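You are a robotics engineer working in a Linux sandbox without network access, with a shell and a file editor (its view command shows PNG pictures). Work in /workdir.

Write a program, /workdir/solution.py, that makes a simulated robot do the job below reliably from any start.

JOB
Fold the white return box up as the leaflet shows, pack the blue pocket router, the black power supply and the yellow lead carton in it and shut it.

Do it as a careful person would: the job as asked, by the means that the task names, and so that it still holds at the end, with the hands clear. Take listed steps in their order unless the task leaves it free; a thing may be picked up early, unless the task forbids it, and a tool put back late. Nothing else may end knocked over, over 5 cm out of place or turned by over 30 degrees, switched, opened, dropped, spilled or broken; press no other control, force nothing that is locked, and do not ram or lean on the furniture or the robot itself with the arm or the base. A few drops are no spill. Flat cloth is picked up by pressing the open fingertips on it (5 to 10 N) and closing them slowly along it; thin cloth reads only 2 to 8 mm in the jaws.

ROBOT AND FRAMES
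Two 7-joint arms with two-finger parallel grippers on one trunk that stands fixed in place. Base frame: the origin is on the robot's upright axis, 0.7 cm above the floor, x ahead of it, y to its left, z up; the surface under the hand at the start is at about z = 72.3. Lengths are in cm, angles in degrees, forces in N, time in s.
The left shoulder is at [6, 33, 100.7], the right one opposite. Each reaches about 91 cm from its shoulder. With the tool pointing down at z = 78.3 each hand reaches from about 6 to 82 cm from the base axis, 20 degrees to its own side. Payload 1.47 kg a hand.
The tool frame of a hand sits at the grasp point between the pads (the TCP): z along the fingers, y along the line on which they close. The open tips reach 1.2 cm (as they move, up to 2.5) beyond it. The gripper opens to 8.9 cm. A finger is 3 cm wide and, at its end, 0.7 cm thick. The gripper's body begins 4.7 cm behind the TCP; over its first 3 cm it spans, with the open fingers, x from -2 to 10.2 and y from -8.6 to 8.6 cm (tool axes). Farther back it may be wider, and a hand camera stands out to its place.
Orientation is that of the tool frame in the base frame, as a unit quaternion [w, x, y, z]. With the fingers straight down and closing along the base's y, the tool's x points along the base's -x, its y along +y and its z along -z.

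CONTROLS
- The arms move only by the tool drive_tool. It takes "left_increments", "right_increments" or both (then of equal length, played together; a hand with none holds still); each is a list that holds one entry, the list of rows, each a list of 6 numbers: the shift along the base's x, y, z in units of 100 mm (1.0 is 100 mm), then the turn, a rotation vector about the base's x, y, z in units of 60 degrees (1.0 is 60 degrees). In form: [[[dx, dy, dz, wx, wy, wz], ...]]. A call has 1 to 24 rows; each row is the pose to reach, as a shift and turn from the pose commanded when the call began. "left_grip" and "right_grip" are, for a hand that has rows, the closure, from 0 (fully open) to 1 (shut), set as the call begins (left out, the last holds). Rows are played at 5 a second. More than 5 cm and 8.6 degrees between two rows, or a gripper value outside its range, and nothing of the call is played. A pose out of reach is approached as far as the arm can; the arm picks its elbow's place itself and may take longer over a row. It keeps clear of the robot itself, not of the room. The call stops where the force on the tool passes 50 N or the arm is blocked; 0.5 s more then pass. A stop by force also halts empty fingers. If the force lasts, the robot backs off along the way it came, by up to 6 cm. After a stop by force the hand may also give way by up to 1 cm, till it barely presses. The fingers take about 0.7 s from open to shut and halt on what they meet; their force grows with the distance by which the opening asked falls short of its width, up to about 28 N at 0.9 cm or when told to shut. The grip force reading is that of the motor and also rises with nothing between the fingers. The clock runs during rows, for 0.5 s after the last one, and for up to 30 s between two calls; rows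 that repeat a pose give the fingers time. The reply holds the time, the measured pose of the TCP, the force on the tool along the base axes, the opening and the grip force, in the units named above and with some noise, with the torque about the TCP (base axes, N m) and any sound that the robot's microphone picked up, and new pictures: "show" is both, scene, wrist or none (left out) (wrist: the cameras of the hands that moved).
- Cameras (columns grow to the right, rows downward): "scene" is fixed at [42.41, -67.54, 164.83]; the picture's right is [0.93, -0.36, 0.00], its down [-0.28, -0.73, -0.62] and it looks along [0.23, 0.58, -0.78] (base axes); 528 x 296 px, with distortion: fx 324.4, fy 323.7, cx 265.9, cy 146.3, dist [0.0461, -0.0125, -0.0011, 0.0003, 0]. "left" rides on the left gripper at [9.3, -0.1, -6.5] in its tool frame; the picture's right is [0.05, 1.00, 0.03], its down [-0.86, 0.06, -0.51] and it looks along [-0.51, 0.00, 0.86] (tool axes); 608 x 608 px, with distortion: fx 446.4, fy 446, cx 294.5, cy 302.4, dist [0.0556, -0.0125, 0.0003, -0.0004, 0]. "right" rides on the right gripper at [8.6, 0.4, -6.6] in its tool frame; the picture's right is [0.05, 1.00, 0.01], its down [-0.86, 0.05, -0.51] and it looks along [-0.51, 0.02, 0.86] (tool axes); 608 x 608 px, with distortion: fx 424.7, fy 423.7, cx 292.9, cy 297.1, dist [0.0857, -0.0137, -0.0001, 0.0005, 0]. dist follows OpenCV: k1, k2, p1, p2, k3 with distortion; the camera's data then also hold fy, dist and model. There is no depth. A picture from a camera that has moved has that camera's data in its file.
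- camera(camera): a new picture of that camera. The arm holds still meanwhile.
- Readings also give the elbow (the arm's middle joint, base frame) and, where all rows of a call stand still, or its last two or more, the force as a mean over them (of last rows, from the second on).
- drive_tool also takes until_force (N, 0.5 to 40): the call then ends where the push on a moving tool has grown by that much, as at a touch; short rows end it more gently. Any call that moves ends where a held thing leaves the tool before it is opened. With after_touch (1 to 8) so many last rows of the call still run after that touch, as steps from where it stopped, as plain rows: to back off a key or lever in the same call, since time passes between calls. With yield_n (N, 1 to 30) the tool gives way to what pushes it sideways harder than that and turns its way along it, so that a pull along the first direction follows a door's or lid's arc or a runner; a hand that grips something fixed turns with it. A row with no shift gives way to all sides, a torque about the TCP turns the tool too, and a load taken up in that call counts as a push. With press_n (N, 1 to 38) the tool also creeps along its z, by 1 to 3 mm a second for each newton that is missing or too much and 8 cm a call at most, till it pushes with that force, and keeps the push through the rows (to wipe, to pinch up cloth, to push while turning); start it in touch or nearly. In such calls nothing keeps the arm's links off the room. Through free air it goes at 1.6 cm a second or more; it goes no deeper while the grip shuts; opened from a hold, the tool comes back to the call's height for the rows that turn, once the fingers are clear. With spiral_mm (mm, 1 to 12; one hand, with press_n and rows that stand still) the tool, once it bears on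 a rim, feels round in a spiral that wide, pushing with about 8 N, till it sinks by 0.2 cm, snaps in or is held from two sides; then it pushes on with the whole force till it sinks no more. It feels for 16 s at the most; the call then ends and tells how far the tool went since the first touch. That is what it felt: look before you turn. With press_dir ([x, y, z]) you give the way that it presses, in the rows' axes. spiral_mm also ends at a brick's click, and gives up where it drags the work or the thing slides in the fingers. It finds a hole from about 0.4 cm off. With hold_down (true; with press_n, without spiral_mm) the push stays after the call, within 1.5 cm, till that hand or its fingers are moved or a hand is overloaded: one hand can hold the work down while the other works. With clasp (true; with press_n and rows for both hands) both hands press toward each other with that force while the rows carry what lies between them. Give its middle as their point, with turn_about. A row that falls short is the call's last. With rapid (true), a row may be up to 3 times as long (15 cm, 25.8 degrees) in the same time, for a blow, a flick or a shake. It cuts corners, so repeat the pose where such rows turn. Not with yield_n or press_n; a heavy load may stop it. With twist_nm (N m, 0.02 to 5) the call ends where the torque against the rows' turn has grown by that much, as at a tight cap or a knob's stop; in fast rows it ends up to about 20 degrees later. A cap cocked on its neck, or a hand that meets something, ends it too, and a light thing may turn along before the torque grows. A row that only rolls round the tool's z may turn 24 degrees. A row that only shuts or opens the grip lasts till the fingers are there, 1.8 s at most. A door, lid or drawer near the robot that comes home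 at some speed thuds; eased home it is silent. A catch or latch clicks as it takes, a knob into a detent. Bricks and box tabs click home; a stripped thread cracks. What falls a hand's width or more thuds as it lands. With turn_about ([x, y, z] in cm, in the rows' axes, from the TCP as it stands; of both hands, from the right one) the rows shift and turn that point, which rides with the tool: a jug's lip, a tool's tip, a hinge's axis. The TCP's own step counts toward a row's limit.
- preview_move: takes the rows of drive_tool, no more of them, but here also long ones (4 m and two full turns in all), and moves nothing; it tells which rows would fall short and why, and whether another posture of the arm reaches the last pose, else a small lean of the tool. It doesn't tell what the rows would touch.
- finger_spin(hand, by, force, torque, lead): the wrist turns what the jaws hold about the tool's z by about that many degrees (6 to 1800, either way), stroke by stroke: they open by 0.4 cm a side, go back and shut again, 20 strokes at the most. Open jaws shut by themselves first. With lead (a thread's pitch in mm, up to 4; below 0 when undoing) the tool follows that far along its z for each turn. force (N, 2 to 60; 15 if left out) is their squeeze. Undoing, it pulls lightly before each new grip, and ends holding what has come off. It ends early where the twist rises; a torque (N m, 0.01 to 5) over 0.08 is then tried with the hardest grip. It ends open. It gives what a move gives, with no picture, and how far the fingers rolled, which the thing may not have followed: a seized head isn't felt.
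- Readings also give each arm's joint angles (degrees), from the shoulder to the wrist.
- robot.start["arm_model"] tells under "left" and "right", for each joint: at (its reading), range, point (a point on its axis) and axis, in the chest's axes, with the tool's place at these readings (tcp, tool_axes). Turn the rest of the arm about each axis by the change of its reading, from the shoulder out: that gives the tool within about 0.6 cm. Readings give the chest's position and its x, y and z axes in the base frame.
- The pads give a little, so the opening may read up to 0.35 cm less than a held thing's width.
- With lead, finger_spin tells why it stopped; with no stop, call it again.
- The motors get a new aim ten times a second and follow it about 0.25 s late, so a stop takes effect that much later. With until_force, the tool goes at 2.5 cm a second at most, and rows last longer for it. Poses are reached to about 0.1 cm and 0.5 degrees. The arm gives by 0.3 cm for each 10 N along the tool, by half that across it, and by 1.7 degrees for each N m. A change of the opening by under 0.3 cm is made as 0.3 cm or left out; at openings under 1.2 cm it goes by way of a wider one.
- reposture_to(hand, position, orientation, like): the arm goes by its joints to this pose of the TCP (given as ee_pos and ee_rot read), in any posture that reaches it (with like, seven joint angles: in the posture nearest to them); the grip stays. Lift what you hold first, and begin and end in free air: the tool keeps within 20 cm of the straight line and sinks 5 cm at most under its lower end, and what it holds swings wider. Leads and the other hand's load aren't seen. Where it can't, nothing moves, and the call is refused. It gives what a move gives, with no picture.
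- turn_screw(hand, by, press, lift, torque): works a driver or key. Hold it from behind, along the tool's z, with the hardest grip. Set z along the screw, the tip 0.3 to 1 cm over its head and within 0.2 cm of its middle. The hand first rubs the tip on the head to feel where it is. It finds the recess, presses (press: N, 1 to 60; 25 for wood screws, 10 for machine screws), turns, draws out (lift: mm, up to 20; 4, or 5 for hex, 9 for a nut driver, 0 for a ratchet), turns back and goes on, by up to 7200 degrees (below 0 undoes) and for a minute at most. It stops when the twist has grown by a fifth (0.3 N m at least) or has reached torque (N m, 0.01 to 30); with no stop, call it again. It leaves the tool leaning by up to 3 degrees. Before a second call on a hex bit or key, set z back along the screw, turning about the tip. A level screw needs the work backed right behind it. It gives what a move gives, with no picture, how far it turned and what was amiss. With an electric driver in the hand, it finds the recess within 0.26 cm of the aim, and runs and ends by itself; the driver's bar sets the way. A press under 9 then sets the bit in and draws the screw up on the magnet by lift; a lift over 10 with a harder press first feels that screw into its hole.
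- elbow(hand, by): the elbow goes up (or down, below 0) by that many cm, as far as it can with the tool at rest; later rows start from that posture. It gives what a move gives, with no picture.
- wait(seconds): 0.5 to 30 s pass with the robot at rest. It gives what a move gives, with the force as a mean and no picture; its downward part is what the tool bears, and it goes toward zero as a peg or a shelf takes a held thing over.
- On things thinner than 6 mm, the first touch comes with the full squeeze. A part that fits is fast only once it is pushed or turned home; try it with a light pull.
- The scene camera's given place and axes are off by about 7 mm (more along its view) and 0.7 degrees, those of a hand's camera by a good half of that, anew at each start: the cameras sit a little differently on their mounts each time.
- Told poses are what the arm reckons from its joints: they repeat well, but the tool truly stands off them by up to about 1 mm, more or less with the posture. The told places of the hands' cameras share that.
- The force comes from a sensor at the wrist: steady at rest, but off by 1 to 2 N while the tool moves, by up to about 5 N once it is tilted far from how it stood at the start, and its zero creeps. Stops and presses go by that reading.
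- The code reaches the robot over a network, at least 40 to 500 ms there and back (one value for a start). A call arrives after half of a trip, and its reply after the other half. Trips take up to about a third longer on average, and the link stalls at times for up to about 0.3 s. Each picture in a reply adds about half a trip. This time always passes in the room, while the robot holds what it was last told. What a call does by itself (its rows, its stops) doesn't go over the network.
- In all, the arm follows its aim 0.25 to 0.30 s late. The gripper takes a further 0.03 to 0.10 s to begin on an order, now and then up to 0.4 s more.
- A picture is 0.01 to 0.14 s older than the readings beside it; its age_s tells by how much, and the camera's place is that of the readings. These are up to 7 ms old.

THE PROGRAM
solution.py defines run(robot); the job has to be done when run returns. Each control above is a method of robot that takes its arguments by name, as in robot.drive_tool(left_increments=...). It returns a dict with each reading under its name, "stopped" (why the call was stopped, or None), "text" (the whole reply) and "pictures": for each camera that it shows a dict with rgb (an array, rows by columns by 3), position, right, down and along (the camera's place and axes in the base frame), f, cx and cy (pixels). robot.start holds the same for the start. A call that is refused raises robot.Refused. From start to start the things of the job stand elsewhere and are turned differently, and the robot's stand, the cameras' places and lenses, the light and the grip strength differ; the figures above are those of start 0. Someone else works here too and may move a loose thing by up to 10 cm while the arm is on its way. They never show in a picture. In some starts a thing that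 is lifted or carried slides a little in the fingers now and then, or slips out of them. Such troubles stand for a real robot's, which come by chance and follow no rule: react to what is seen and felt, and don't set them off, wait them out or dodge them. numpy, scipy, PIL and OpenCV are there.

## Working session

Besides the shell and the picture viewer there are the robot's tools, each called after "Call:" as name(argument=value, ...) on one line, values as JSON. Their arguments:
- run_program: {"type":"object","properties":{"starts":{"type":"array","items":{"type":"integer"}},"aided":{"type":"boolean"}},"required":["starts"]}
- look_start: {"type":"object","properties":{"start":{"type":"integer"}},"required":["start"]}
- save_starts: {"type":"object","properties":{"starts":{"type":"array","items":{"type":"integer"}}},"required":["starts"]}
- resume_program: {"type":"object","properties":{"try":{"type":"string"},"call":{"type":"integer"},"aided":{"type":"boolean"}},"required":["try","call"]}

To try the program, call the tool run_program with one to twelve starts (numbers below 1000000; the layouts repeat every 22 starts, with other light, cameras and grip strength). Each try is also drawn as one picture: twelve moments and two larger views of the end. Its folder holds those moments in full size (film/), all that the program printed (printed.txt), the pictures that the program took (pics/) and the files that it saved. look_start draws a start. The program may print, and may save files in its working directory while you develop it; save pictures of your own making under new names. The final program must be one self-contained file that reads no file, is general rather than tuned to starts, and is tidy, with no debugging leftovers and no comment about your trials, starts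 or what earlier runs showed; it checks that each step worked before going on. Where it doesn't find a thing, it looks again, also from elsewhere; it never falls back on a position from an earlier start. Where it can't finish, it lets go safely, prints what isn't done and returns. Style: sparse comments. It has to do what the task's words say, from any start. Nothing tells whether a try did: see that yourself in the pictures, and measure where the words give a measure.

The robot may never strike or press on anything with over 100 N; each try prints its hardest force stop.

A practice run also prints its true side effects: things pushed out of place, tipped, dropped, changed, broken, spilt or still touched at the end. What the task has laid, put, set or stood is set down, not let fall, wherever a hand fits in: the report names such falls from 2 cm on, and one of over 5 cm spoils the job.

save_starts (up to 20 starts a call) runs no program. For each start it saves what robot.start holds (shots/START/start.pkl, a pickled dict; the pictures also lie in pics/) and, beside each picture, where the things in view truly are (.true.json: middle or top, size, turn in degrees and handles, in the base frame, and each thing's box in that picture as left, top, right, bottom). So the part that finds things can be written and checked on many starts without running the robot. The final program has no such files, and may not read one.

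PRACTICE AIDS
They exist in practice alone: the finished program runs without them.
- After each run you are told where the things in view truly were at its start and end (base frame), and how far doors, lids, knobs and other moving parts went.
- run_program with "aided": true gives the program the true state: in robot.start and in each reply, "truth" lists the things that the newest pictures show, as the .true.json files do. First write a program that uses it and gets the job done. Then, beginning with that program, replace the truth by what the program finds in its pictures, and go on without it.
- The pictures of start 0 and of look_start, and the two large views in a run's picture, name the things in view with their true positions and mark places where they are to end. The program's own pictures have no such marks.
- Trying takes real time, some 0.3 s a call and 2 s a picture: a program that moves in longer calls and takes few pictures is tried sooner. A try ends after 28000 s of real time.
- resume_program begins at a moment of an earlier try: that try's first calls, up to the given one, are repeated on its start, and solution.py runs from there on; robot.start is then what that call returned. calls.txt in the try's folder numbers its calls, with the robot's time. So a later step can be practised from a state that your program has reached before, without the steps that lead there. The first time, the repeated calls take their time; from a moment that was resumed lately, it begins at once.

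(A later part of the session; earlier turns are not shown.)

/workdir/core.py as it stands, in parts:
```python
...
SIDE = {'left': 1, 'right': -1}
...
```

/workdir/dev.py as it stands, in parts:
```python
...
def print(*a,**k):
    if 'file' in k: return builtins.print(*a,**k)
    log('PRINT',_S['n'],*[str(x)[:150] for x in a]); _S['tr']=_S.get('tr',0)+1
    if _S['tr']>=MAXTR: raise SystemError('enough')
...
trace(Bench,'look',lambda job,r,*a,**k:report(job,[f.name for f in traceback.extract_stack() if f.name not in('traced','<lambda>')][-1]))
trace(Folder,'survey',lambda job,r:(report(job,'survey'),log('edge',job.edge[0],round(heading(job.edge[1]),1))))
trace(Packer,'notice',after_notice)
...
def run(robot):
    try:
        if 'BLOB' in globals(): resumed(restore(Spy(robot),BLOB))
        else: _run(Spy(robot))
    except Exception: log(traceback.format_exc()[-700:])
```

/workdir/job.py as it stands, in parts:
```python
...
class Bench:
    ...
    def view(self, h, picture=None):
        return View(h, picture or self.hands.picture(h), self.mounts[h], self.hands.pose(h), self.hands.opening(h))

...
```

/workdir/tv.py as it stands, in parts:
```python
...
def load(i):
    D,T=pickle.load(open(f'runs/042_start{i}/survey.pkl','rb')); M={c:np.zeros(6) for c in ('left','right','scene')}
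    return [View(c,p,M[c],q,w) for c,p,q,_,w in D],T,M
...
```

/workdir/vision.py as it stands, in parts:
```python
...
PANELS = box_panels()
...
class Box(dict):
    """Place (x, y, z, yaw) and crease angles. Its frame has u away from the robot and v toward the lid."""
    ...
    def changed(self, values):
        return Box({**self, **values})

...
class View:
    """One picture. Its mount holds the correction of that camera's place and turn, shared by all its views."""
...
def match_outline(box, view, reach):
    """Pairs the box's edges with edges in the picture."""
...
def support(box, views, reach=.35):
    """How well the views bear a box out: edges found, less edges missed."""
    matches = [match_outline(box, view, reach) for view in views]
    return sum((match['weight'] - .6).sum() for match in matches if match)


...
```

Call:
run_program(starts=[0,2,11], aided=true)

```text
start 0: the program ran to its end; ended at 127 s after 84 calls; force stops 0; side effects: none; picture: runs/050_start0/film.png
truly, at the start (base frame, cm): white return box middle [63.9, -1.4, 72.5], turned 174.0 degrees; blue pocket router middle [82.5, -45.6, 73.4], turned 157.0 degrees; white return box inside top [63.8, -1.5, 72.6], turned 174.0 degrees; black power supply middle [54.5, -35.6, 73.6], turned 69.0 degrees; yellow lead carton middle [57.2, 31.9, 73.5], turned 151.0 degrees; white return box right lid wing middle [50.4, -21.0, 72.5], turned to 0.0 degrees (shut 90.0, open 0.0); white return box right front ear middle [52.5, 10.5, 72.5], turned to -0.0 degrees (shut 90.0, open 0.0); white return box right back ear middle [50.4, -10.6, 72.5], turned to 0.0 degrees (shut 90.0, open 0.0); white return box right side middle [51.4, -0.1, 72.5], turned to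 0.0 degrees (shut 90.0, open 0.0); white return box lid middle [61.9, -21.8, 72.5], turned to 0.0 degrees (shut 90.0, open 0.0); white return box lid flap middle [60.9, -31.3, 72.5], turned to 0.0 degrees (shut 90.0, open 0.0); white return box front wall middle [64.9, 9.1, 72.5], turned to -0.0 degrees (shut 90.0, open 0.0); white return box wall top middle [65.2, 11.8, 72.5], turned to -0.0 degrees (shut 90.0, open 0.0); white return box back wall middle [62.8, -11.8, 72.5], turned to -0.0 degrees (shut 90.0, open 0.0); white return box inner wall middle [65.4, 14.4, 72.5], turned to 0.0 degrees (shut 90.0, open 0.0); white return box left lid wing middle [73.3, -23.2, 72.5], turned to 0.0 degrees (shut 90.0, open 0.0)
truly, at the end (base frame, cm): white return box middle [63.8, -1.3, 72.5], turned 174.0 degrees; blue pocket router middle [82.5, -45.6, 73.4], turned 157.0 degrees; white return box inside top [63.8, -1.5, 72.6], turned 174.0 degrees; black power supply middle [54.5, -35.6, 73.6], turned 69.0 degrees; yellow lead carton middle [57.2, 31.9, 73.5], turned 151.0 degrees; white return box right lid wing middle [50.3, -21.0, 72.5], turned to 0.0 degrees (shut 90.0, open 0.0); white return box right back ear middle [50.4, -10.5, 72.5], turned to 0.0 degrees (shut 90.0, open 0.0); white return box right front ear middle [52.4, 10.6, 72.5], turned to 0.0 degrees (shut 90.0, open 0.0); white return box lid middle [61.8, -21.8, 72.5], turned to 0.0 degrees (shut 90.0, open 0.0); white return box lid flap middle [60.9, -31.3, 72.5], turned to 0.0 degrees (shut 90.0, open 0.0); white return box right side middle [51.4, -0.1, 72.5], turned to 0.0 degrees (shut 90.0, open 0.0); white return box back wall middle [62.8, -11.8, 72.5], turned to -0.0 degrees (shut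 90.0, open 0.0)
truly, parts that move: white return box right lid wing turns from 90 (shut) to 0 (open) degrees: 0 at the start, 0 to 0 on the way, 0 at the end; white return box right front ear turns from 90 (shut) to 0 (open) degrees: -0 at the start, -0 to -0 on the way, 0 at the end; white return box right back ear turns from 90 (shut) to 0 (open) degrees: 0 at the start, 0 to 0 on the way, 0 at the end; white return box right side turns from 90 (shut) to 0 (open) degrees: 0 at the start, 0 to 0 on the way, 0 at the end; white return box lid turns from 90 (shut) to 0 (open) degrees: 0 at the start, 0 to 0 on the way, 0 at the end; white return box lid flap turns from 90 (shut) to 0 (open) degrees: 0 at the start, 0 to 0 on the way, 0 at the end; white return box front wall turns from 90 (shut) to 0 (open) degrees: -0 at the start, -0 to -0 on the way, 0 at the end; white return box wall top turns from 90 (shut) to 0 (open) degrees: -0 at the start, -0 to -0 on the way, -0 at the end

start 2: the program ran to its end; ended at 522 s after 292 calls; force stops 2, the hardest at 52 N; side effects: return box is still touched; picture: runs/050_start2/film.png
truly, at the start (base frame, cm): white return box middle [58.9, -15.7, 73.9], turned 30.0 degrees; blue pocket router middle [62.4, 25.1, 74.9], turned 30.0 degrees; white return box inside top [58.8, -15.5, 74.0], turned 30.0 degrees; black power supply middle [70.1, -54.4, 74.9], turned -107.0 degrees; yellow lead carton middle [56.9, -41.6, 74.8], turned -106.0 degrees; white return box left front ear middle [53.3, -31.2, 73.9], turned to -0.0 degrees (shut 90.0, open 0.0); white return box left lid wing middle [38.6, -3.3, 73.9], turned to 0.0 degrees (shut 90.0, open 0.0); white return box lid flap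 middle [44.0, 10.5, 73.9], turned to 0.0 degrees (shut 90.0, open 0.0); white return box lid middle [48.7, 2.2, 73.9], turned to 0.0 degrees (shut 90.0, open 0.0); white return box left side middle [48.0, -21.9, 73.9], turned to 0.0 degrees (shut 90.0, open 0.0); white return box left back ear middle [42.8, -12.8, 73.9], turned to 0.0 degrees (shut 90.0, open 0.0); white return box back wall middle [53.7, -6.5, 73.9], turned to -0.0 degrees (shut 90.0, open 0.0); white return box right lid wing middle [58.6, 8.1, 73.9], turned to 0.0 degrees (shut 90.0, open 0.0); white return box front wall middle [64.1, -24.8, 73.9], turned to -0.0 degrees (shut 90.0, open 0.0); white return box wall top middle [65.4, -27.2, 73.9], turned to -0.0 degrees (shut 90.0, open 0.0); white return box inner wall middle [66.7, -29.5, 73.9], turned to -0.0 degrees (shut 90.0, open 0.0)
truly, at the end (base frame, cm): white return box middle [55.8, -7.5, 73.9], turned -2.0 degrees; white return box inside top [55.8, -7.3, 74.0], turned -2.0 degrees; black power supply middle [70.1, -54.4, 74.9], turned -107.0 degrees; yellow lead carton middle [57.0, -43.1, 74.8], turned -106.0 degrees; white return box wall top middle [55.6, -15.3, 78.7], turned to 80.8 degrees (shut 90.0, open 0.0); white return box front wall middle [55.6, -15.7, 76.3], turned to 89.5 degrees (shut 90.0, open 0.0); white return box inner wall middle [55.6, -15.0, 76.4], turned to 98.2 degrees (shut 90.0, open 0.0); white return box back wall middle [56.1, 3.0, 73.9], turned to 0.0 degrees (shut 90.0, open 0.0); white return box right front ear middle [62.8, -15.5, 76.3], turned to 89.6 degrees (shut 90.0, open 0.0); white return box right back ear middle [63.6, -0.2, 76.3], turned to 96.3 degrees (shut 90.0, open 0.0); white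 return box left back ear middle [48.5, 0.9, 76.2], turned to 81.9 degrees (shut 90.0, open 0.0); white return box left front ear middle [48.4, -15.1, 76.3], turned to 89.6 degrees (shut 90.0, open 0.0); white return box right side middle [66.0, -7.8, 76.3], turned to 89.8 degrees (shut 90.0, open 0.0); white return box left side middle [45.7, -7.2, 76.3], turned to 89.9 degrees (shut 90.0, open 0.0); white return box lid middle [56.4, 13.0, 73.9], turned to -0.0 degrees (shut 90.0, open 0.0); white return box left lid wing middle [44.9, 13.7, 73.9], turned to -0.0 degrees (shut 90.0, open 0.0)
truly, parts that move: white return box left front ear turns from 90 (shut) to 0 (open) degrees: -0 at the start, -36.8 to 158.4 on the way, 89.6 at the end; white return box left lid wing turns from 90 (shut) to 0 (open) degrees: 0 at the start, 0 to 0 on the way, -0 at the end; white return box lid flap turns from 90 (shut) to 0 (open) degrees: 0 at the start, 0 to 0 on the way, 0 at the end; white return box lid turns from 90 (shut) to 0 (open) degrees: 0 at the start, -0.5 to 0 on the way, -0 at the end; white return box left side turns from 90 (shut) to 0 (open) degrees: 0 at the start, 0 to 148.6 on the way, 89.9 at the end; white return box left back ear turns from 90 (shut) to 0 (open) degrees: 0 at the start, -36.8 to 157.9 on the way, 81.9 at the end; white return box back wall turns from 90 (shut) to 0 (open) degrees: -0 at the start, -0 to 3.4 on the way, 0 at the end; white return box right lid wing turns from 90 (shut) to 0 (open) degrees: 0 at the start, 0 to 0 on the way, 0 at the end

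start 11: the program ran to its end; ended at 739 s after 397 calls; force stops 0; side effects: return box lid is still touched; picture: runs/050_start11/film.png
truly, at the start (base frame, cm): white return box middle [40.8, -0.9, 74.0], turned -23.0 degrees; blue pocket router middle [39.0, -32.4, 75.0], turned 88.0 degrees; white return box inside top [40.8, -0.7, 74.2], turned -23.0 degrees; black power supply middle [32.6, 32.7, 75.1], turned -109.0 degrees; yellow lead carton middle [57.3, -25.2, 74.9], turned 116.0 degrees; white return box back wall middle [44.9, 8.8, 74.0], turned to -0.0 degrees (shut 90.0, open 0.0); white return box lid middle [48.9, 18.0, 74.0], turned to 0.0 degrees (shut 90.0, open 0.0); white return box right front ear middle [48.0, -15.7, 74.0], turned to -0.0 degrees (shut 90.0, open 0.0); white return box inner wall middle [34.5, -15.4, 74.0], turned to 0.0 degrees (shut 90.0, open 0.0); white return box left back ear middle [33.4, 13.7, 74.0], turned to 0.0 degrees (shut 90.0, open 0.0); white return box wall top middle [35.5, -13.0, 74.0], turned to -0.0 degrees (shut 90.0, open 0.0); white return box front wall middle [36.6, -10.5, 74.0], turned to -0.0 degrees (shut 90.0, open 0.0); white return box left lid wing middle [38.4, 22.8, 74.0], turned to 0.0 degrees (shut 90.0, open 0.0); white return box right back ear middle [56.4, 3.8, 74.0], turned to 0.0 degrees (shut 90.0, open 0.0); white return box right lid wing middle [59.6, 13.7, 74.0], turned to 0.0 degrees (shut 90.0, open 0.0); white return box left side middle [29.3, 4.1, 74.0], turned to 0.0 degrees (shut 90.0, open 0.0)
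truly, at the end (base frame, cm): white return box middle [43.7, -7.4, 79.6], turned -22.0 degrees; blue pocket router middle [38.8, -38.5, 75.0], turned 89.0 degrees; white return box inside top [43.7, -7.2, 79.7], turned -22.0 degrees; black power supply middle [37.4, 38.3, 75.1], turned -108.0 degrees; yellow lead carton middle [63.8, -31.2, 74.9], turned 115.0 degrees; white return box lid middle [50.9, 10.4, 74.0], turned to 20.0 degrees (shut 90.0, open 0.0); white return box back wall middle [47.2, 1.3, 74.8], turned to 9.2 degrees (shut 90.0, open 0.0); white return box right lid wing middle [59.9, 7.1, 75.8], turned to 93.9 degrees (shut 90.0, open 0.0); white return box left back ear middle [39.8, 3.2, 77.7], turned to 81.5 degrees (shut 90.0, open 0.0); white return box left lid wing middle [40.3, 15.0, 74.0], turned to 0.3 degrees (shut 90.0, open 0.0); white return box lid flap middle [54.4, 19.2, 74.7], turned to 19.4 degrees (shut 90.0, open 0.0); white return box right back ear middle [53.8, -2.5, 77.7], turned to 81.2 degrees (shut 90.0, open 0.0); white return box left side middle [34.7, -2.5, 81.7], turned to 89.1 degrees (shut 90.0, open 0.0); white return box right side middle [53.5, -10.2, 81.7], turned to 89.1 degrees (shut 90.0, open 0.0); white return box wall top middle [41.9, -11.6, 87.5], turned to 88.2 degrees (shut 90.0, open 0.0); white return box front wall middle [41.4, -12.9, 85.7], turned to 89.4 degrees (shut 90.0, open 0.0)
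truly, parts that move: white return box back wall turns from 90 (shut) to 0 (open) degrees: -0 at the start, -0 to 34.8 on the way, 9.2 at the end; white return box lid turns from 90 (shut) to 0 (open) degrees: 0 at the start, -0.4 to 77.1 on the way, 20 at the end; white return box right front ear turns from 90 (shut) to 0 (open) degrees: -0 at the start, -27.9 to 157.4 on the way, 89.6 at the end; white return box inner wall turns from 90 (shut) to 0 (open) degrees: 0 at the start, 0 to 108.8 on the way, 90.9 at the end; white return box left back ear turns from 90 (shut) to 0 (open) degrees: 0 at the start, -37.3 to 156.9 on the way, 81.5 at the end; white return box wall top turns from 90 (shut) to 0 (open) degrees: -0 at the start, -0.1 to 98 on the way, 88.2 at the end; white return box front wall turns from 90 (shut) to 0 (open) degrees: -0 at the start, -0 to 90.6 on the way, 89.4 at the end; white return box left lid wing turns from 90 (shut) to 0 (open) degrees: 0 at the start, 0 to 0.3 on the way, 0.3 at the end
```

```bash
cd /workdir && ./L | cut -c1-200
```

```text
## runs/050_start0 84 126.3 s camera
21 survey t41 q0.87 (63.8,-1.3,-95.4) err[.03 -.05 -.11]-.02
21 survey t41 q0.87 (63.8,-1.3,-95.4) err[.03 -.05 -.11]-.02
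edge [46.6 . 72.24] -4.1
 29 blue False true [82.5, -45.6, 73.4]
 32 blue False true [82.5, -45.6, 73.4]
 35 blue False true [82.5, -45.6, 73.4]
 38 blue False true [82.5, -45.6, 73.4]
 41 blue False true [82.5, -45.6, 73.4]
PRINT 41 Trouble: the blue pocket router was not found
64 survey t101 q0.87 (63.8,-1.3,-95.4) err[.02 -.08 -.1]-.04
64 survey t101 q0.87 (63.8,-1.3,-95.4) err[.02 -.08 -.1]-.04
edge [46.4 . 72.25] -4.1
 72 blue False true [82.5, -45.6, 73.4]
 75 blue False true [82.5, -45.6, 73.4]
 78 blue False true [82.5, -45.6, 73.4]
 81 blue False true [82.5, -45.6, 73.4]
 84 blue False true [82.5, -45.6, 73.4]
PRINT 84 Trouble: the blue pocket router was not found
(fthe {thing.name} was not found)
<run_path>.Failed: the blue pocket router was not found

During handling of the above exception, another exception occurred:

Traceback (most recent call last):
 File "solution.py", line 1466, in run
 else: _run(Spy(robot))
 ~~~~^^^^^^^^^^^^
 File "solution.py", line 1369, in run
 while steps and job.carry_out(steps[0][1]):
 ~~~~~~~~~~~~~^^^^^^^^^^^^^
 File "solution.py", line 1359, in carry_out
 print(Trouble:, trouble)
 ~~~~~^^^^^^^^^^^^^^^^^^^^^
 File "solution.py", line 1385, in print
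 if _S[tr]>=MAXTR: raise SystemError(enough)
 ^^^^^^^^^^^^^^^^^^^^^^^^^^^
SystemError: enough

## runs/050_start11 397 738.8 s camera
21 survey t40 q0.88 (40.7,-.9,66.6) err[-.03 -.03 .03]-.03
21 survey t40 q0.88 (40.7,-.9,66.6) err[-.03 -.03 .03]-.03
edge [23.6 . 73.88] -3.9
 29 blue True [38.8 -32.3] 180 [8.03 5.53] err[-.2 .1] 2
 29 black True [32.1 32.82] 161 [5.97 3.87] err[-.5 .12] -0
 29 yello True [57.32 -25.24] 27 [8.65 4.55] err[.02 -.04] 1
 32 black True [32.12 32.58] 162 [6.61 4.41] err[-.48 -.12] 1
 47 black True [37.11 38.33] 162 [6.77 4.22] err[-.29 .03] -0
 50 blue True [38.7 -32.4] 180 [8.17 5.83] err[-.3 .] 2
 63 blue True [38.5 -38.6] -0 [8. 5.83] err[-.3 -.1] 1
 65 yello True [57.13 -25.36] 26 [8.39 4.48] err[-.17 -.16] -0
 71 yello False true [63.4, -29.1, 74.9]
 79 yello True [63.57 -28.99] 25 [8.39 4.48] err[.17 .11] -0
 94 yello True [63.96 -31.12] 27 [8.33 4.54] err[.16 .08] 2
97 lay_out t163 q0.88 (40.7,-.9,66.6) err[-.02 -.02 .03]-.02
106 lay_out t178 q0.89 (40.7,-7.9,81.6) err[.05 -.02 .03]-.06
115 lay_out t191 q0.90 (40.8,-8.8,85.2) err[-.02 .03 .03]0.01
118 lay_out t193 q0.88 (40.8,-8.8,85.2) err[-.02 .02 .03]0.01
143 fold_sides t257 q0.92 (40.8,-8.8,85.2) err[-.02 . .03]0.01 side+ 87/88 fear+ -12/-13 bear+ -13
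150 hold t271 q0.85 (40.8,-8.8,85.3) err[-.01 -.02 .03]0.04 bear+ -13/-13
168 fold_sides t324 q0.87 (40.8,-8.8,85.2) side- 88/89 fear- -18/-18 bear- -19
175 hold t336 q0.82 (40.9,-8.8,85.2) err[.04 -.01 .03]-.03 bear- -19/-18
183 fold_ear t354 q0.81 (40.9,-8.8,85.1) err[.05 -.02 .03]-.05 side+ 83/84 fear+ 80/82
191 fold_ear t372 q0.81 (40.8,-8.8,85.1) err[.03 -. .03]-.05 side- 85/86 fear- 81/83
197 fold_ears t380 q0.83 (40.9,-8.8,85.2)
212 fold_ear t411 q0.89 (40.8,-8.8,85.2) err[.04 . .03]-.04 bear+ 80/82
223 fold_ear t446 q0.91 (40.9,-8.8,85.2) err[.04 .01 .03]-.03 bear- 82/82
229 fold_ears t454 q0.81 (40.9,-8.9,85.2) bear+ 85
236 hold t468 q0.83 (40.9,-8.8,85.2) err[-.04 -.03 .03]-.02 bear+ 84/82 bear- 85/82
250 fold_front t493 q0.82 (40.9,-8.8,85.1) top 23/9 inner 0/17
257 hold t506 q0.77 (40.9,-8.9,85.2) err[-.05 -.1 .03]-.02 top 26
262 raised [-.02 -7.73 5.42][1. 1. 12.] [.03 5.24 .88][1. -. 30.] front 88 top 53 inner 38 fear+ 92 fear- 91 bear- 82
264 pressed [-.01 -7.57 5.18][-1. . 25.] [.03 5.25 .88][. -1. 31.] top 72 inner 23 side+ 86 fear+ 94 fear- 94
294 tucked [-.05 -7.79 5.85][-. . 1.] [-. 5.31 .91][1. -1. 30.] top 77 inner 102 back 0
 ! 295 fold_front:980 F[-.2 -7.79 4.95][-4.1 -1.2 23.] B[-. 5.31 .91][1.2 -.9 29.5] {heard: click, click}
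303 fold_front t570 q0.77 (40.9,-8.8,85.2) front 90/89 top 90/88 inner 90/91 side+ 90/90 fear+ 90/90 side- 90/90 fear- 90/90
323 raise_back t609 q0.78 (40.8,-8.8,85.2) flap 18/19
330 hold t620 q0.78 (40.8,-8.9,85.2) err[.01 -.05 .03]-.06 bear- 82/82
343 raise_back t646 q0.47 (40.8,-8.8,85.3) back 47 lid 3/34
351 hold t662 q0.73 (40.9,-8.7,85.3) err[.08 -.31 -1.67] base 44 back 0/11 lid 0/20
367 fold_lid_edges t692 q0.71 (40.9,-8.7,85.4) err[.1 -.28 -1.67] flap 21/20 wing+ 93/94
PRINT 375 Trouble: the box does not look as it should
381 carry_out t713 q0.42 (42.1,-8.7,75.8) base 0 back 41 lid 4/27
389 hold t727 q0.70 (42.2,-8.5,76.3) err[.08 -.21 -1.67] base 37 back 0/9 lid 0/20
PRINT 397 Trouble: the box does not look as it should
the box does not look as it should)
<run_path>.Failed: the box does not look as it should

During handling of the above exception, another exception occurred:

Traceback (most recent call last):
 File "solution.py", line 1466, in run
 else: _run(Spy(robot))
 ~~~~^^^^^^^^^^^^
 File "solution.py", line 1369, in run
 while steps and job.carry_out(steps[0][1]):
 ~~~~~~~~~~~~~^^^^^^^^^^^^^
 File "solution.py", line 1359, in carry_out
 print(Trouble:, trouble)
 ~~~~~^^^^^^^^^^^^^^^^^^^^^
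 File "solution.py", line 1385, in print
 if _S[tr]>=MAXTR: raise SystemError(enough)
 ^^^^^^^^^^^^^^^^^^^^^^^^^^^
SystemError: enough

## runs/050_start2 292 522.3 s drive_tool
21 survey t38 q0.91 (58.9,-15.5,119.7) err[.14 .11 -.]0.13
21 survey t38 q0.91 (58.9,-15.5,119.7) err[.14 .11 -.]0.13
edge [45.8 . 73.75] -3.9
 29 blue True [62.53 25.18] 120 [7.83 5.5] err[.13 .08] 0
 29 black True [69.48 -54.07] 163 [5.56 3.98] err[-.62 .33] 0
 29 yello True [56.93 -41.68] 164 [9.63 4.68] err[.03 -.08] 0
 32 yello True [56.52 -41.45] 164 [9.14 4.96] err[-.38 .15] -0
 46 yello True [56.58 -42.88] 163 [9.14 4.98] err[-.42 .22] -1
 49 blue True [62.35 25.4] 120 [7.84 5.68] err[-.05 .3] 0
 62 blue True [65.58 32.52] 120 [7.85 5.69] err[-.02 .22] 0
66 lay_out t107 q0.92 (58.9,-15.5,119.7) err[.13 .1 -.]0.14
76 lay_out t123 q0.90 (55.6,-10.1,94.4) err[.1 .19 -.]0.05
85 lay_out t135 q0.89 (55.3,-9.1,87.7) err[.02 .16 -.]0.05
88 lay_out t136 q0.92 (55.3,-9.1,87.7) err[.02 .14 -.]0.06
113 fold_sides t199 q0.92 (55.3,-9.1,87.5) err[. .16 -.]0.10 side+ 87/88 fear+ -13/-13 bear+ -14
120 hold t212 q0.90 (55.3,-9.1,87.6) err[. .14 -.]0.11 bear+ -13/-13
133 fold_sides t251 q0.92 (55.3,-9.1,87.6) err[.06 .17 -.]0.07 side- 88/89 fear- -18/-18 bear- -19
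140 hold t263 q0.82 (55.3,-9.1,87.6) err[.01 .16 -.]0.04 bear- -19/-18
148 fold_ear t279 q0.85 (55.3,-9.1,87.6) err[.04 .13 -.]0.05 side+ 84/84 fear+ 81/82
156 fold_ear t295 q0.81 (55.3,-9.1,87.6) err[.02 .14 -.]0.03 side- 84/85 fear- 81/82
162 fold_ears t302 q0.87 (55.3,-9.0,87.5) err[.02 .09 -.]0.02
177 fold_ear t330 q0.92 (55.3,-9.1,87.5) err[.11 .19 -.]0.11 side+ 83/81 bear+ 55/83
186 fold_ear t350 q0.97 (55.3,-9.1,87.5) err[.1 .19 -.]0.09 bear+ 60/92
196 fold_ear t372 q0.94 (55.2,-9.0,87.5) err[-.02 .2 -.]0.07 side+ 80/80 bear+ 70/97
204 fold_ear t389 q0.91 (55.2,-9.1,87.5) err[-.01 .19 -.]0.09 bear- 75/82
210 fold_ears t395 q0.83 (55.3,-9.1,87.6) err[-. .17 -.]0.11
217 hold t407 q0.80 (55.3,-9.1,87.6) err[.01 .15 -.]0.11 bear- 78/82
230 fold_front t430 q0.83 (55.3,-9.0,87.6) err[-.01 .21 -.]0.10 top 25/9 inner 0/18 bear+ 74
237 hold t442 q0.78 (55.3,-9.1,87.6) err[-.01 .16 -.]0.11 bear+ 74/97 bear- 84/82
242 raised [.02 -7.62 5.49][. 1. 12.] [-.02 5.19 .88][-1. . 30.] front 88 top 46 inner 45 side+ 82 fear+ 93 bear+ 97 fear- 91 bear- 82
244 pressed [-.02 -7.64 5.25][-2. . 26.] [-.02 5.2 .88][1. -1. 29.] front 86 top 68 inner 27 side+ 85
 ! 271 fold_front:978 F[.16 -6.18 .71][-.7 -.4 .6] B[.04 5.16 .95][-.5 .6 2.5] {stopped: stopped in row 1 (left hand): the force on the tool passed its limit at 50 N (the readings are from }
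PRINT 271 Trouble: stopped in row 1 (left hand): the force on the tool passed its limit at 50 N (the readings are from after the stop); the commanded pose is now the mea
278 carry_out t494 q0.74 (55.3,-9.4,87.7) err[.1 .11 -.]0.03 front 93/90 top 90/80 inner 90/100 side+ 89/90 fear+ 90/90 side- 89/90 fear- 90/90
285 hold t506 q0.61 (55.3,-9.5,87.7) err[.11 .09 -.]0.07 fear- 98/90
 ! 288 raise_front:931 F[-.31 -9.14 4.46][-1.4 -20.1 3.] B[.02 5.83 .86][-3. 9.2 34.3] {heard: click, click}
289 raised [-.31 -9.14 4.46][-1. -20. 3.] [.02 5.83 .86][-3. 9. 34.] top 81 inner 98
291 pressed [-.32 -9.25 4.23][-. -18. 11.] [.02 5.83 .84][-4. 9. 35.]
 ! 292 tuck_inner_wall:949 F[.91 -8.16 2.31][.1 -.3 -.5] B[.45 6.88 .89][-1.3 2.3 4.2] {stopped: stopped in row 17 (right hand): the force on the tool passed its limit at 52 N (the readings are fro}
PRINT 292 Trouble: stopped in row 17 (right hand): the force on the tool passed its limit at 52 N (the readings are from after the stop); the commanded pose is now the m
 at 52 N (the readings are from after the stop); the commanded pose is now the measured one

During handling of the above exception, another exception occurred:

Traceback (most recent call last):
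 File "solution.py", line 1466, in run
 else: _run(Spy(robot))
 ~~~~^^^^^^^^^^^^
 File "solution.py", line 1369, in run
 while steps and job.carry_out(steps[0][1]):
 ~~~~~~~~~~~~~^^^^^^^^^^^^^
 File "solution.py", line 1359, in carry_out
 print(Trouble:, trouble)
 ~~~~~^^^^^^^^^^^^^^^^^^^^^
 File "solution.py", line 1385, in print
 if _S[tr]>=MAXTR: raise SystemError(enough)
 ^^^^^^^^^^^^^^^^^^^^^^^^^^^
SystemError: enough
```

```bash
cd /workdir && sed -i 's/log(traceback.format_exc()\[-700:\])/log(traceback.format_exc()[-500:] if "enough" not in traceback.format_exc()[-30:] else "ABORT")/' dev.py && sed -i "s/lambda job,r:(report(job,'survey'),log(/lambda job,r:(log(/" dev.py; ./L 050_start2 calls.log | awk '$1>=243 && $1<=272' | sed 's/tuck_inner_wall//' | grep -v '^[0-9]* \[.*\]$' | cut -c1-130; ./L 050_start11 calls.log | awk '$1>=265 && $1<=294 || $1>=331 && $1<=338' | sed 's/tuck_inner_wall//' | grep -v '^[0-9]* \[.*\]$' | cut -c1-130; python3 -c "
import cv2,glob,numpy as np
f=sorted(glob.glob('runs/050_start0/pics/*right.png'))[4:10]
print(f)
im=[cv2.resize(cv2.imread(x),(400,400)) for x in f]
cv2.imwrite('/tmp/m.png',np.vstack([np.hstack(im[:3]),np.hstack(im[3:6])]))"
```

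```text
243 fold_front:975 F[-.02 -7.64 5.25][-1.7 . 25.5] B[-.02 5.2 .88][1.4 -1.2 29.2] 
245 :949 F[-.04 -3.8 1.25][.2 2.7 3.5] B[-.02 5.19 .88][-1.4 -1.5 31.7] 
246 [-.04 -3.8 1.25][. 3. 4.] [-.02 5.19 .88][-1. -2. 32.] front 89 top 97 inner 51 side+ 90 fear+ 90 side- 90
247 :954 F[-.03 -3.86 .39][-.3 3.3 1.8] B[-.03 5.19 .89][-.4 -3.2 31.1] 
248 :956 F[-.05 -4.16 .36][-.3 10.4 -3.] B[-.03 5.2 .89][-.4 -8.3 28.8] 
249 [-.05 -4.16 .36][-. 10. -3.] [-.03 5.2 .89][-. -8. 29.] inner 59 fear- 90
250 :956 F[-.06 -4.45 .37][-.2 10.4 -3.4] B[-.03 5.2 .89][-.5 -8.4 28.6] 
251 [-.06 -4.45 .37][-. 10. -3.] [-.03 5.2 .89][-1. -8. 29.] top 96 inner 63
252 :956 F[-.03 -4.47 .51][.5 13.2 -3.9] B[-.03 5.19 .9][-.6 -8.5 28.9] 
254 :956 F[-.03 -4.49 .55][.5 13.2 -4.] B[-.03 5.18 .91][-.6 -8.5 29.] 
256 :956 F[-.06 -4.49 .67][.6 13.2 -4.1] B[-.03 5.18 .92][-.7 -8.6 29.1] 
257 [-.06 -4.49 .67][1. 13. -4.] [-.03 5.18 .92][-1. -9. 29.] inner 66
258 :956 F[-.06 -4.52 .78][.7 13.2 -4.3] B[-.03 5.17 .93][-.8 -8.6 29.3] 
259 [-.06 -4.52 .78][1. 13. -4.] [-.03 5.17 .93][-1. -9. 29.] top 94 back 2
260 :956 F[-.05 -4.53 .96][.9 13. -4.7] B[-.05 5.17 .94][-.9 -8.5 29.6] 
261 [-.05 -4.53 .96][1. 13. -5.] [-.05 5.17 .94][-1. -9. 30.] inner 68
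262 :956 F[-.06 -4.54 1.18][1. 13.2 -4.8] B[-.05 5.17 .96][-1.1 -8.4 30.1] 
264 :954 F[-.03 -4.14 .32][-.6 2. .9] B[-.04 5.18 .88][-.5 -3.3 31.] 
265 :956 F[.03 -4.84 .48][-.9 12.4 -3.5] B[-.04 5.19 .91][-.9 -10.2 27.6] 
266 [.03 -4.84 .48][-1. 12. -4.] [-.04 5.19 .91][-1. -10. 28.] top 85 inner 79
267 :956 F[.06 -5.36 .61][-.5 15. -3.6] B[-.03 5.18 .91][-.9 -10.3 27.6] 
268 [.06 -5.36 .61][-. 15. -4.] [-.03 5.18 .91][-1. -10. 28.] top 75 inner 96
269 :956 F[.07 -5.98 .69][-.7 13.4 -3.1] B[-.03 5.17 .9][-.6 -10.5 27.3] 
270 [.07 -5.98 .69][-1. 13. -3.] [-.03 5.17 .9][-1. -10. 27.] top 70 inner 109 back 0
271 fold_front:978 F[.16 -6.18 .71][-.7 -.4 .6] B[.04 5.16 .95][-.5 .6 2.5] {stopped: stopped in row 1 (left hand): the force on t
272 let_go:1343 F[.11 -5.94 7.7][.2 .2 .3] 
265 :949 F[-.05 -3.86 1.23][-.1 2.3 4.4] B[.03 5.24 .88][-.8 -1.8 32.2] 
266 [-.05 -3.86 1.23][-. 2. 4.] [.03 5.24 .88][-1. -2. 32.] front 91 top 98 inner 54 side+ 90 fear+ 92 side- 90 fear- 92
267 :954 F[-.05 -3.85 .42][.7 3.2 1.9] B[.03 5.25 .89][.6 -4.1 30.7] 
268 :956 F[-.06 -4.11 .44][-.5 8.8 .4] B[.03 5.25 .89][.3 -10.5 30.4] 
269 [-.06 -4.11 .44][-1. 9. .] [.03 5.25 .89][. -11. 30.] front 89 inner 62 fear+ 90 fear- 90
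270 :956 F[-.05 -4.14 .44][.1 13.1 -1.8] B[.03 5.25 .89][.2 -10.7 30.4] 
271 [-.05 -4.14 .44][. 13. -2.] [.03 5.25 .89][. -11. 30.] top 96
272 :956 F[-.07 -4.17 .54][.1 13.4 -2.] B[.03 5.24 .9][.1 -10.6 30.7] 
273 [-.07 -4.17 .54][. 13. -2.] [.03 5.24 .9][. -11. 31.] inner 64
274 :956 F[-.06 -4.17 .64][.2 13.5 -2.2] B[.03 5.24 .91][-. -10.6 31.] 
275 [-.06 -4.17 .64][. 13. -2.] [.03 5.24 .91][-. -11. 31.] top 95
276 :956 F[-.07 -4.21 .64][.2 13. -2.1] B[.03 5.24 .91][-. -10.7 31.] 
277 [-.07 -4.21 .64][. 13. -2.] [.03 5.24 .91][-. -11. 31.] inner 66
278 :956 F[-.06 -4.23 .84][.5 13.8 -2.5] B[.03 5.24 .93][-.3 -10.6 31.5] 
279 [-.06 -4.23 .84][. 14. -3.] [.03 5.24 .93][-. -11. 31.] top 93
280 :956 F[-.08 -4.4 .96][.9 12.2 -2.4] B[.04 5.23 .96][-.3 -10.5 31.7] 
281 [-.08 -4.4 .96][1. 12. -2.] [.04 5.23 .96][-. -10. 32.] top 88 inner 74 back 2
282 :956 F[-.08 -4.53 1.17][.3 11.7 -2.7] B[.04 5.23 .97][-.6 -10.2 32.5] 
283 [-.08 -4.53 1.17][. 12. -3.] [.04 5.23 .97][-1. -10. 32.] top 85 inner 80
284 :954 F[-.09 -4.12 .33][.1 2.1 1.5] B[. 5.29 .9][-.7 -2.2 31.8] 
285 :956 F[-.11 -4.62 .38][-1. 11.9 .5] B[-.01 5.3 .92][-.9 -12.5 31.8] 
286 [-.11 -4.62 .38][-1. 12. .] [-.01 5.3 .92][-1. -13. 32.] top 82 inner 83
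287 :956 F[-.1 -5.03 .47][-1.3 14.3 .4] B[-.01 5.3 .92][-.9 -12.5 31.8] 
288 [-.1 -5.03 .47][-1. 14. .] [-.01 5.3 .92][-1. -13. 32.] top 74 inner 96
289 :956 F[-.11 -5.62 .53][-1.5 12.5 .1] B[-. 5.3 .91][-.9 -12.4 31.8] 
290 [-.11 -5.62 .53][-1. 13. .] [-. 5.3 .91][-1. -12. 32.] top 70 inner 109
291 :956 F[-.09 -5.78 .6][-1. 18.8 -1.6] B[-. 5.29 .93][-.8 -12.8 31.9] 
292 [-.09 -5.78 .6][-1. 19. -2.] [-. 5.29 .93][-1. -13. 32.] top 71
293 fold_front:978 F[-.05 -7.79 5.85][-.2 .1 .8] B[-. 5.31 .91][.6 -.8 30.1] 
331 raise_back:1002 F[-. -1.4 .66][-.2 1.6 14.4] B[.05 34.32 1.91][-.7 -.1 .7] 
332 raise_back:1003 F[.01 -1.4 .65][-.1 -.9 15.6] B[.02 33.35 .38][-.6 2.5 .5] 
333 raise_back:1004 F[-.01 -1.41 .65][.5 -.6 13.2] B[.02 21.54 16.16][-.8 1.2 1.] 
334 raise_back:1008 F[-.01 -1.41 .65][.5 -.6 13.2] B[-.03 6.57 17.74][-.3 .6 1.] 
335 raise_back:1009 
336 raise_back:1010 F[-.01 -1.41 .65][-.7 1.1 15.] B[.04 36.27 14.86][-.8 -. .6] 
337 release:699 F[-.01 -1.41 .73][.1 -.1 -.] 
338 rise:676 F[.01 -1.46 9.05][-.1 -.1 -.] 
['runs/050_start0/pics/027_right.png', 'runs/050_start0/pics/034_right.png', 'runs/050_start0/pics/037_right.png', 'runs/050_start0/pics/041_right.png', 'runs/050_start0/pics/044_right.png', 'runs/050_start0/pics/048_right.png']
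```

View /tmp/m.png

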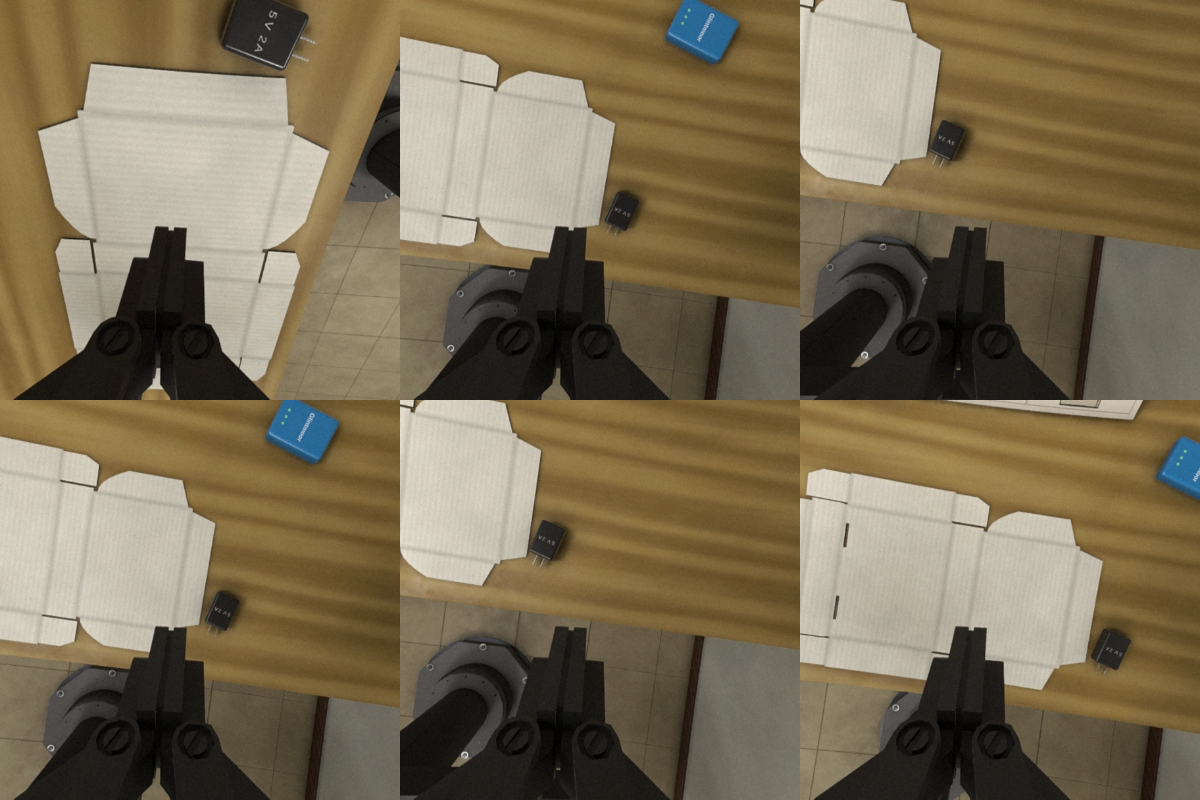

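```bash
cd /workdir && cat > off.py <<'E'
"offline access to the looks of a run"
import pickle,glob,json,zlib,base64,re,sys
exec(''.join(open(f'/workdir/{n}.py').read()+'\n' for n in ('core','vision','job','pack')))
np.set_printoptions(precision=2,suppress=True,linewidth=200)
TN={'front':'front wall','top':'wall top','inner':'inner wall','back':'back wall','lid':'lid','flap':'lid flap'}
def tname(rear,n):
    if isinstance(n,str): return TN.get(n)
    return ('right ' if n[1]*SIDE[rear]>0 else 'left ')+{'wing':'lid wing'}.get(n[0],n[0])
def load_pic(f):
    p=json.load(open(f[:-3]+'json')); p={k:np.array(v) if isinstance(v,list) else v for k,v in p.items()}; p['rgb']=cv2.imread(f)[...,::-1]; return p
class Run:
    def __init__(s,name):
        s.d=glob.glob(f'/workdir/runs/{name}*')[0] if '_' not in name else f'/workdir/runs/{name}'
        s.L={l['n']:l for l in pickle.load(open(s.d+'/looks.pkl','rb'))}
        cams=[int(l.split()[0]) for l in open(s.d+'/calls.txt') if l.split()[0].isdigit() and 'camera' in l]
        fs=[f for f in sorted(glob.glob(s.d+'/pics/*.png'),key=lambda f:int(f.split('/')[-1].split('_')[0])) if '/000_' not in f]
        s.pic=dict(zip(cams[::-1],fs[::-1]))
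    def look(s,n):
        l=s.L[n]; st=pickle.loads(zlib.decompress(base64.b64decode(l['state'])))
        views=[View(h,load_pic(s.pic[k]),st['mounts'][h],*l['poses'][h]) for h,k in (('left',n-1),('right',n))]
        box=Box(l['after']); true=box.changed({p:l['T'][tname(st['rear'],p)]['now'] for p in PANELS if tname(st['rear'],p) in l['T']})
        return views,box,true,st,l
def draw(view,box,im=None,col=(0,255,0),k=2,reach=.35):
    if im is None: im=cv2.resize(view.data['rgb'][...,::-1].copy(),None,fx=k,fy=k,interpolation=cv2.INTER_CUBIC)
    m=match_outline(box,view,reach)
    if m:
        for p,w in zip(m['pixels'],m['weight']): cv2.circle(im,tuple(np.int32((p+.5)*k)),2,col if w>.5 else (0,0,255),-1)
    return im
E
python3 - <<'E'
from off import *
r=Run('050_start2'); views,box,true,st,l=r.look(177); n=('back ear',1)
print(json.load(open(r.pic[177][:-3]+'json')).keys())
for v in views: print([ (a,round(support(box.changed({n:a}),[v]))) for a in range(45,105,5)])
v=views[0]
cv2.imwrite('/tmp/m.png',np.hstack([draw(v,box)[500:1100,:],])) 
cv2.imwrite('/tmp/m.png',np.vstack([draw(v,box)[550:950],draw(v,true)[550:950]]))
E
```

```text
dict_keys(['position', 'right', 'down', 'along', 'f', 'cx', 'cy', 'fy', 'dist', 'model', 'age_s'])
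[(45, 61), (50, 64), (55, 65), (60, 64), (65, 65), (70, 64), (75, 64), (80, 64), (85, 63), (90, 64), (95, 64), (100, 64)]
[(45, 5), (50, 5), (55, 5), (60, 5), (65, 5), (70, 5), (75, 5), (80, 5), (85, 5), (90, 5), (95, 5), (100, 5)]
```

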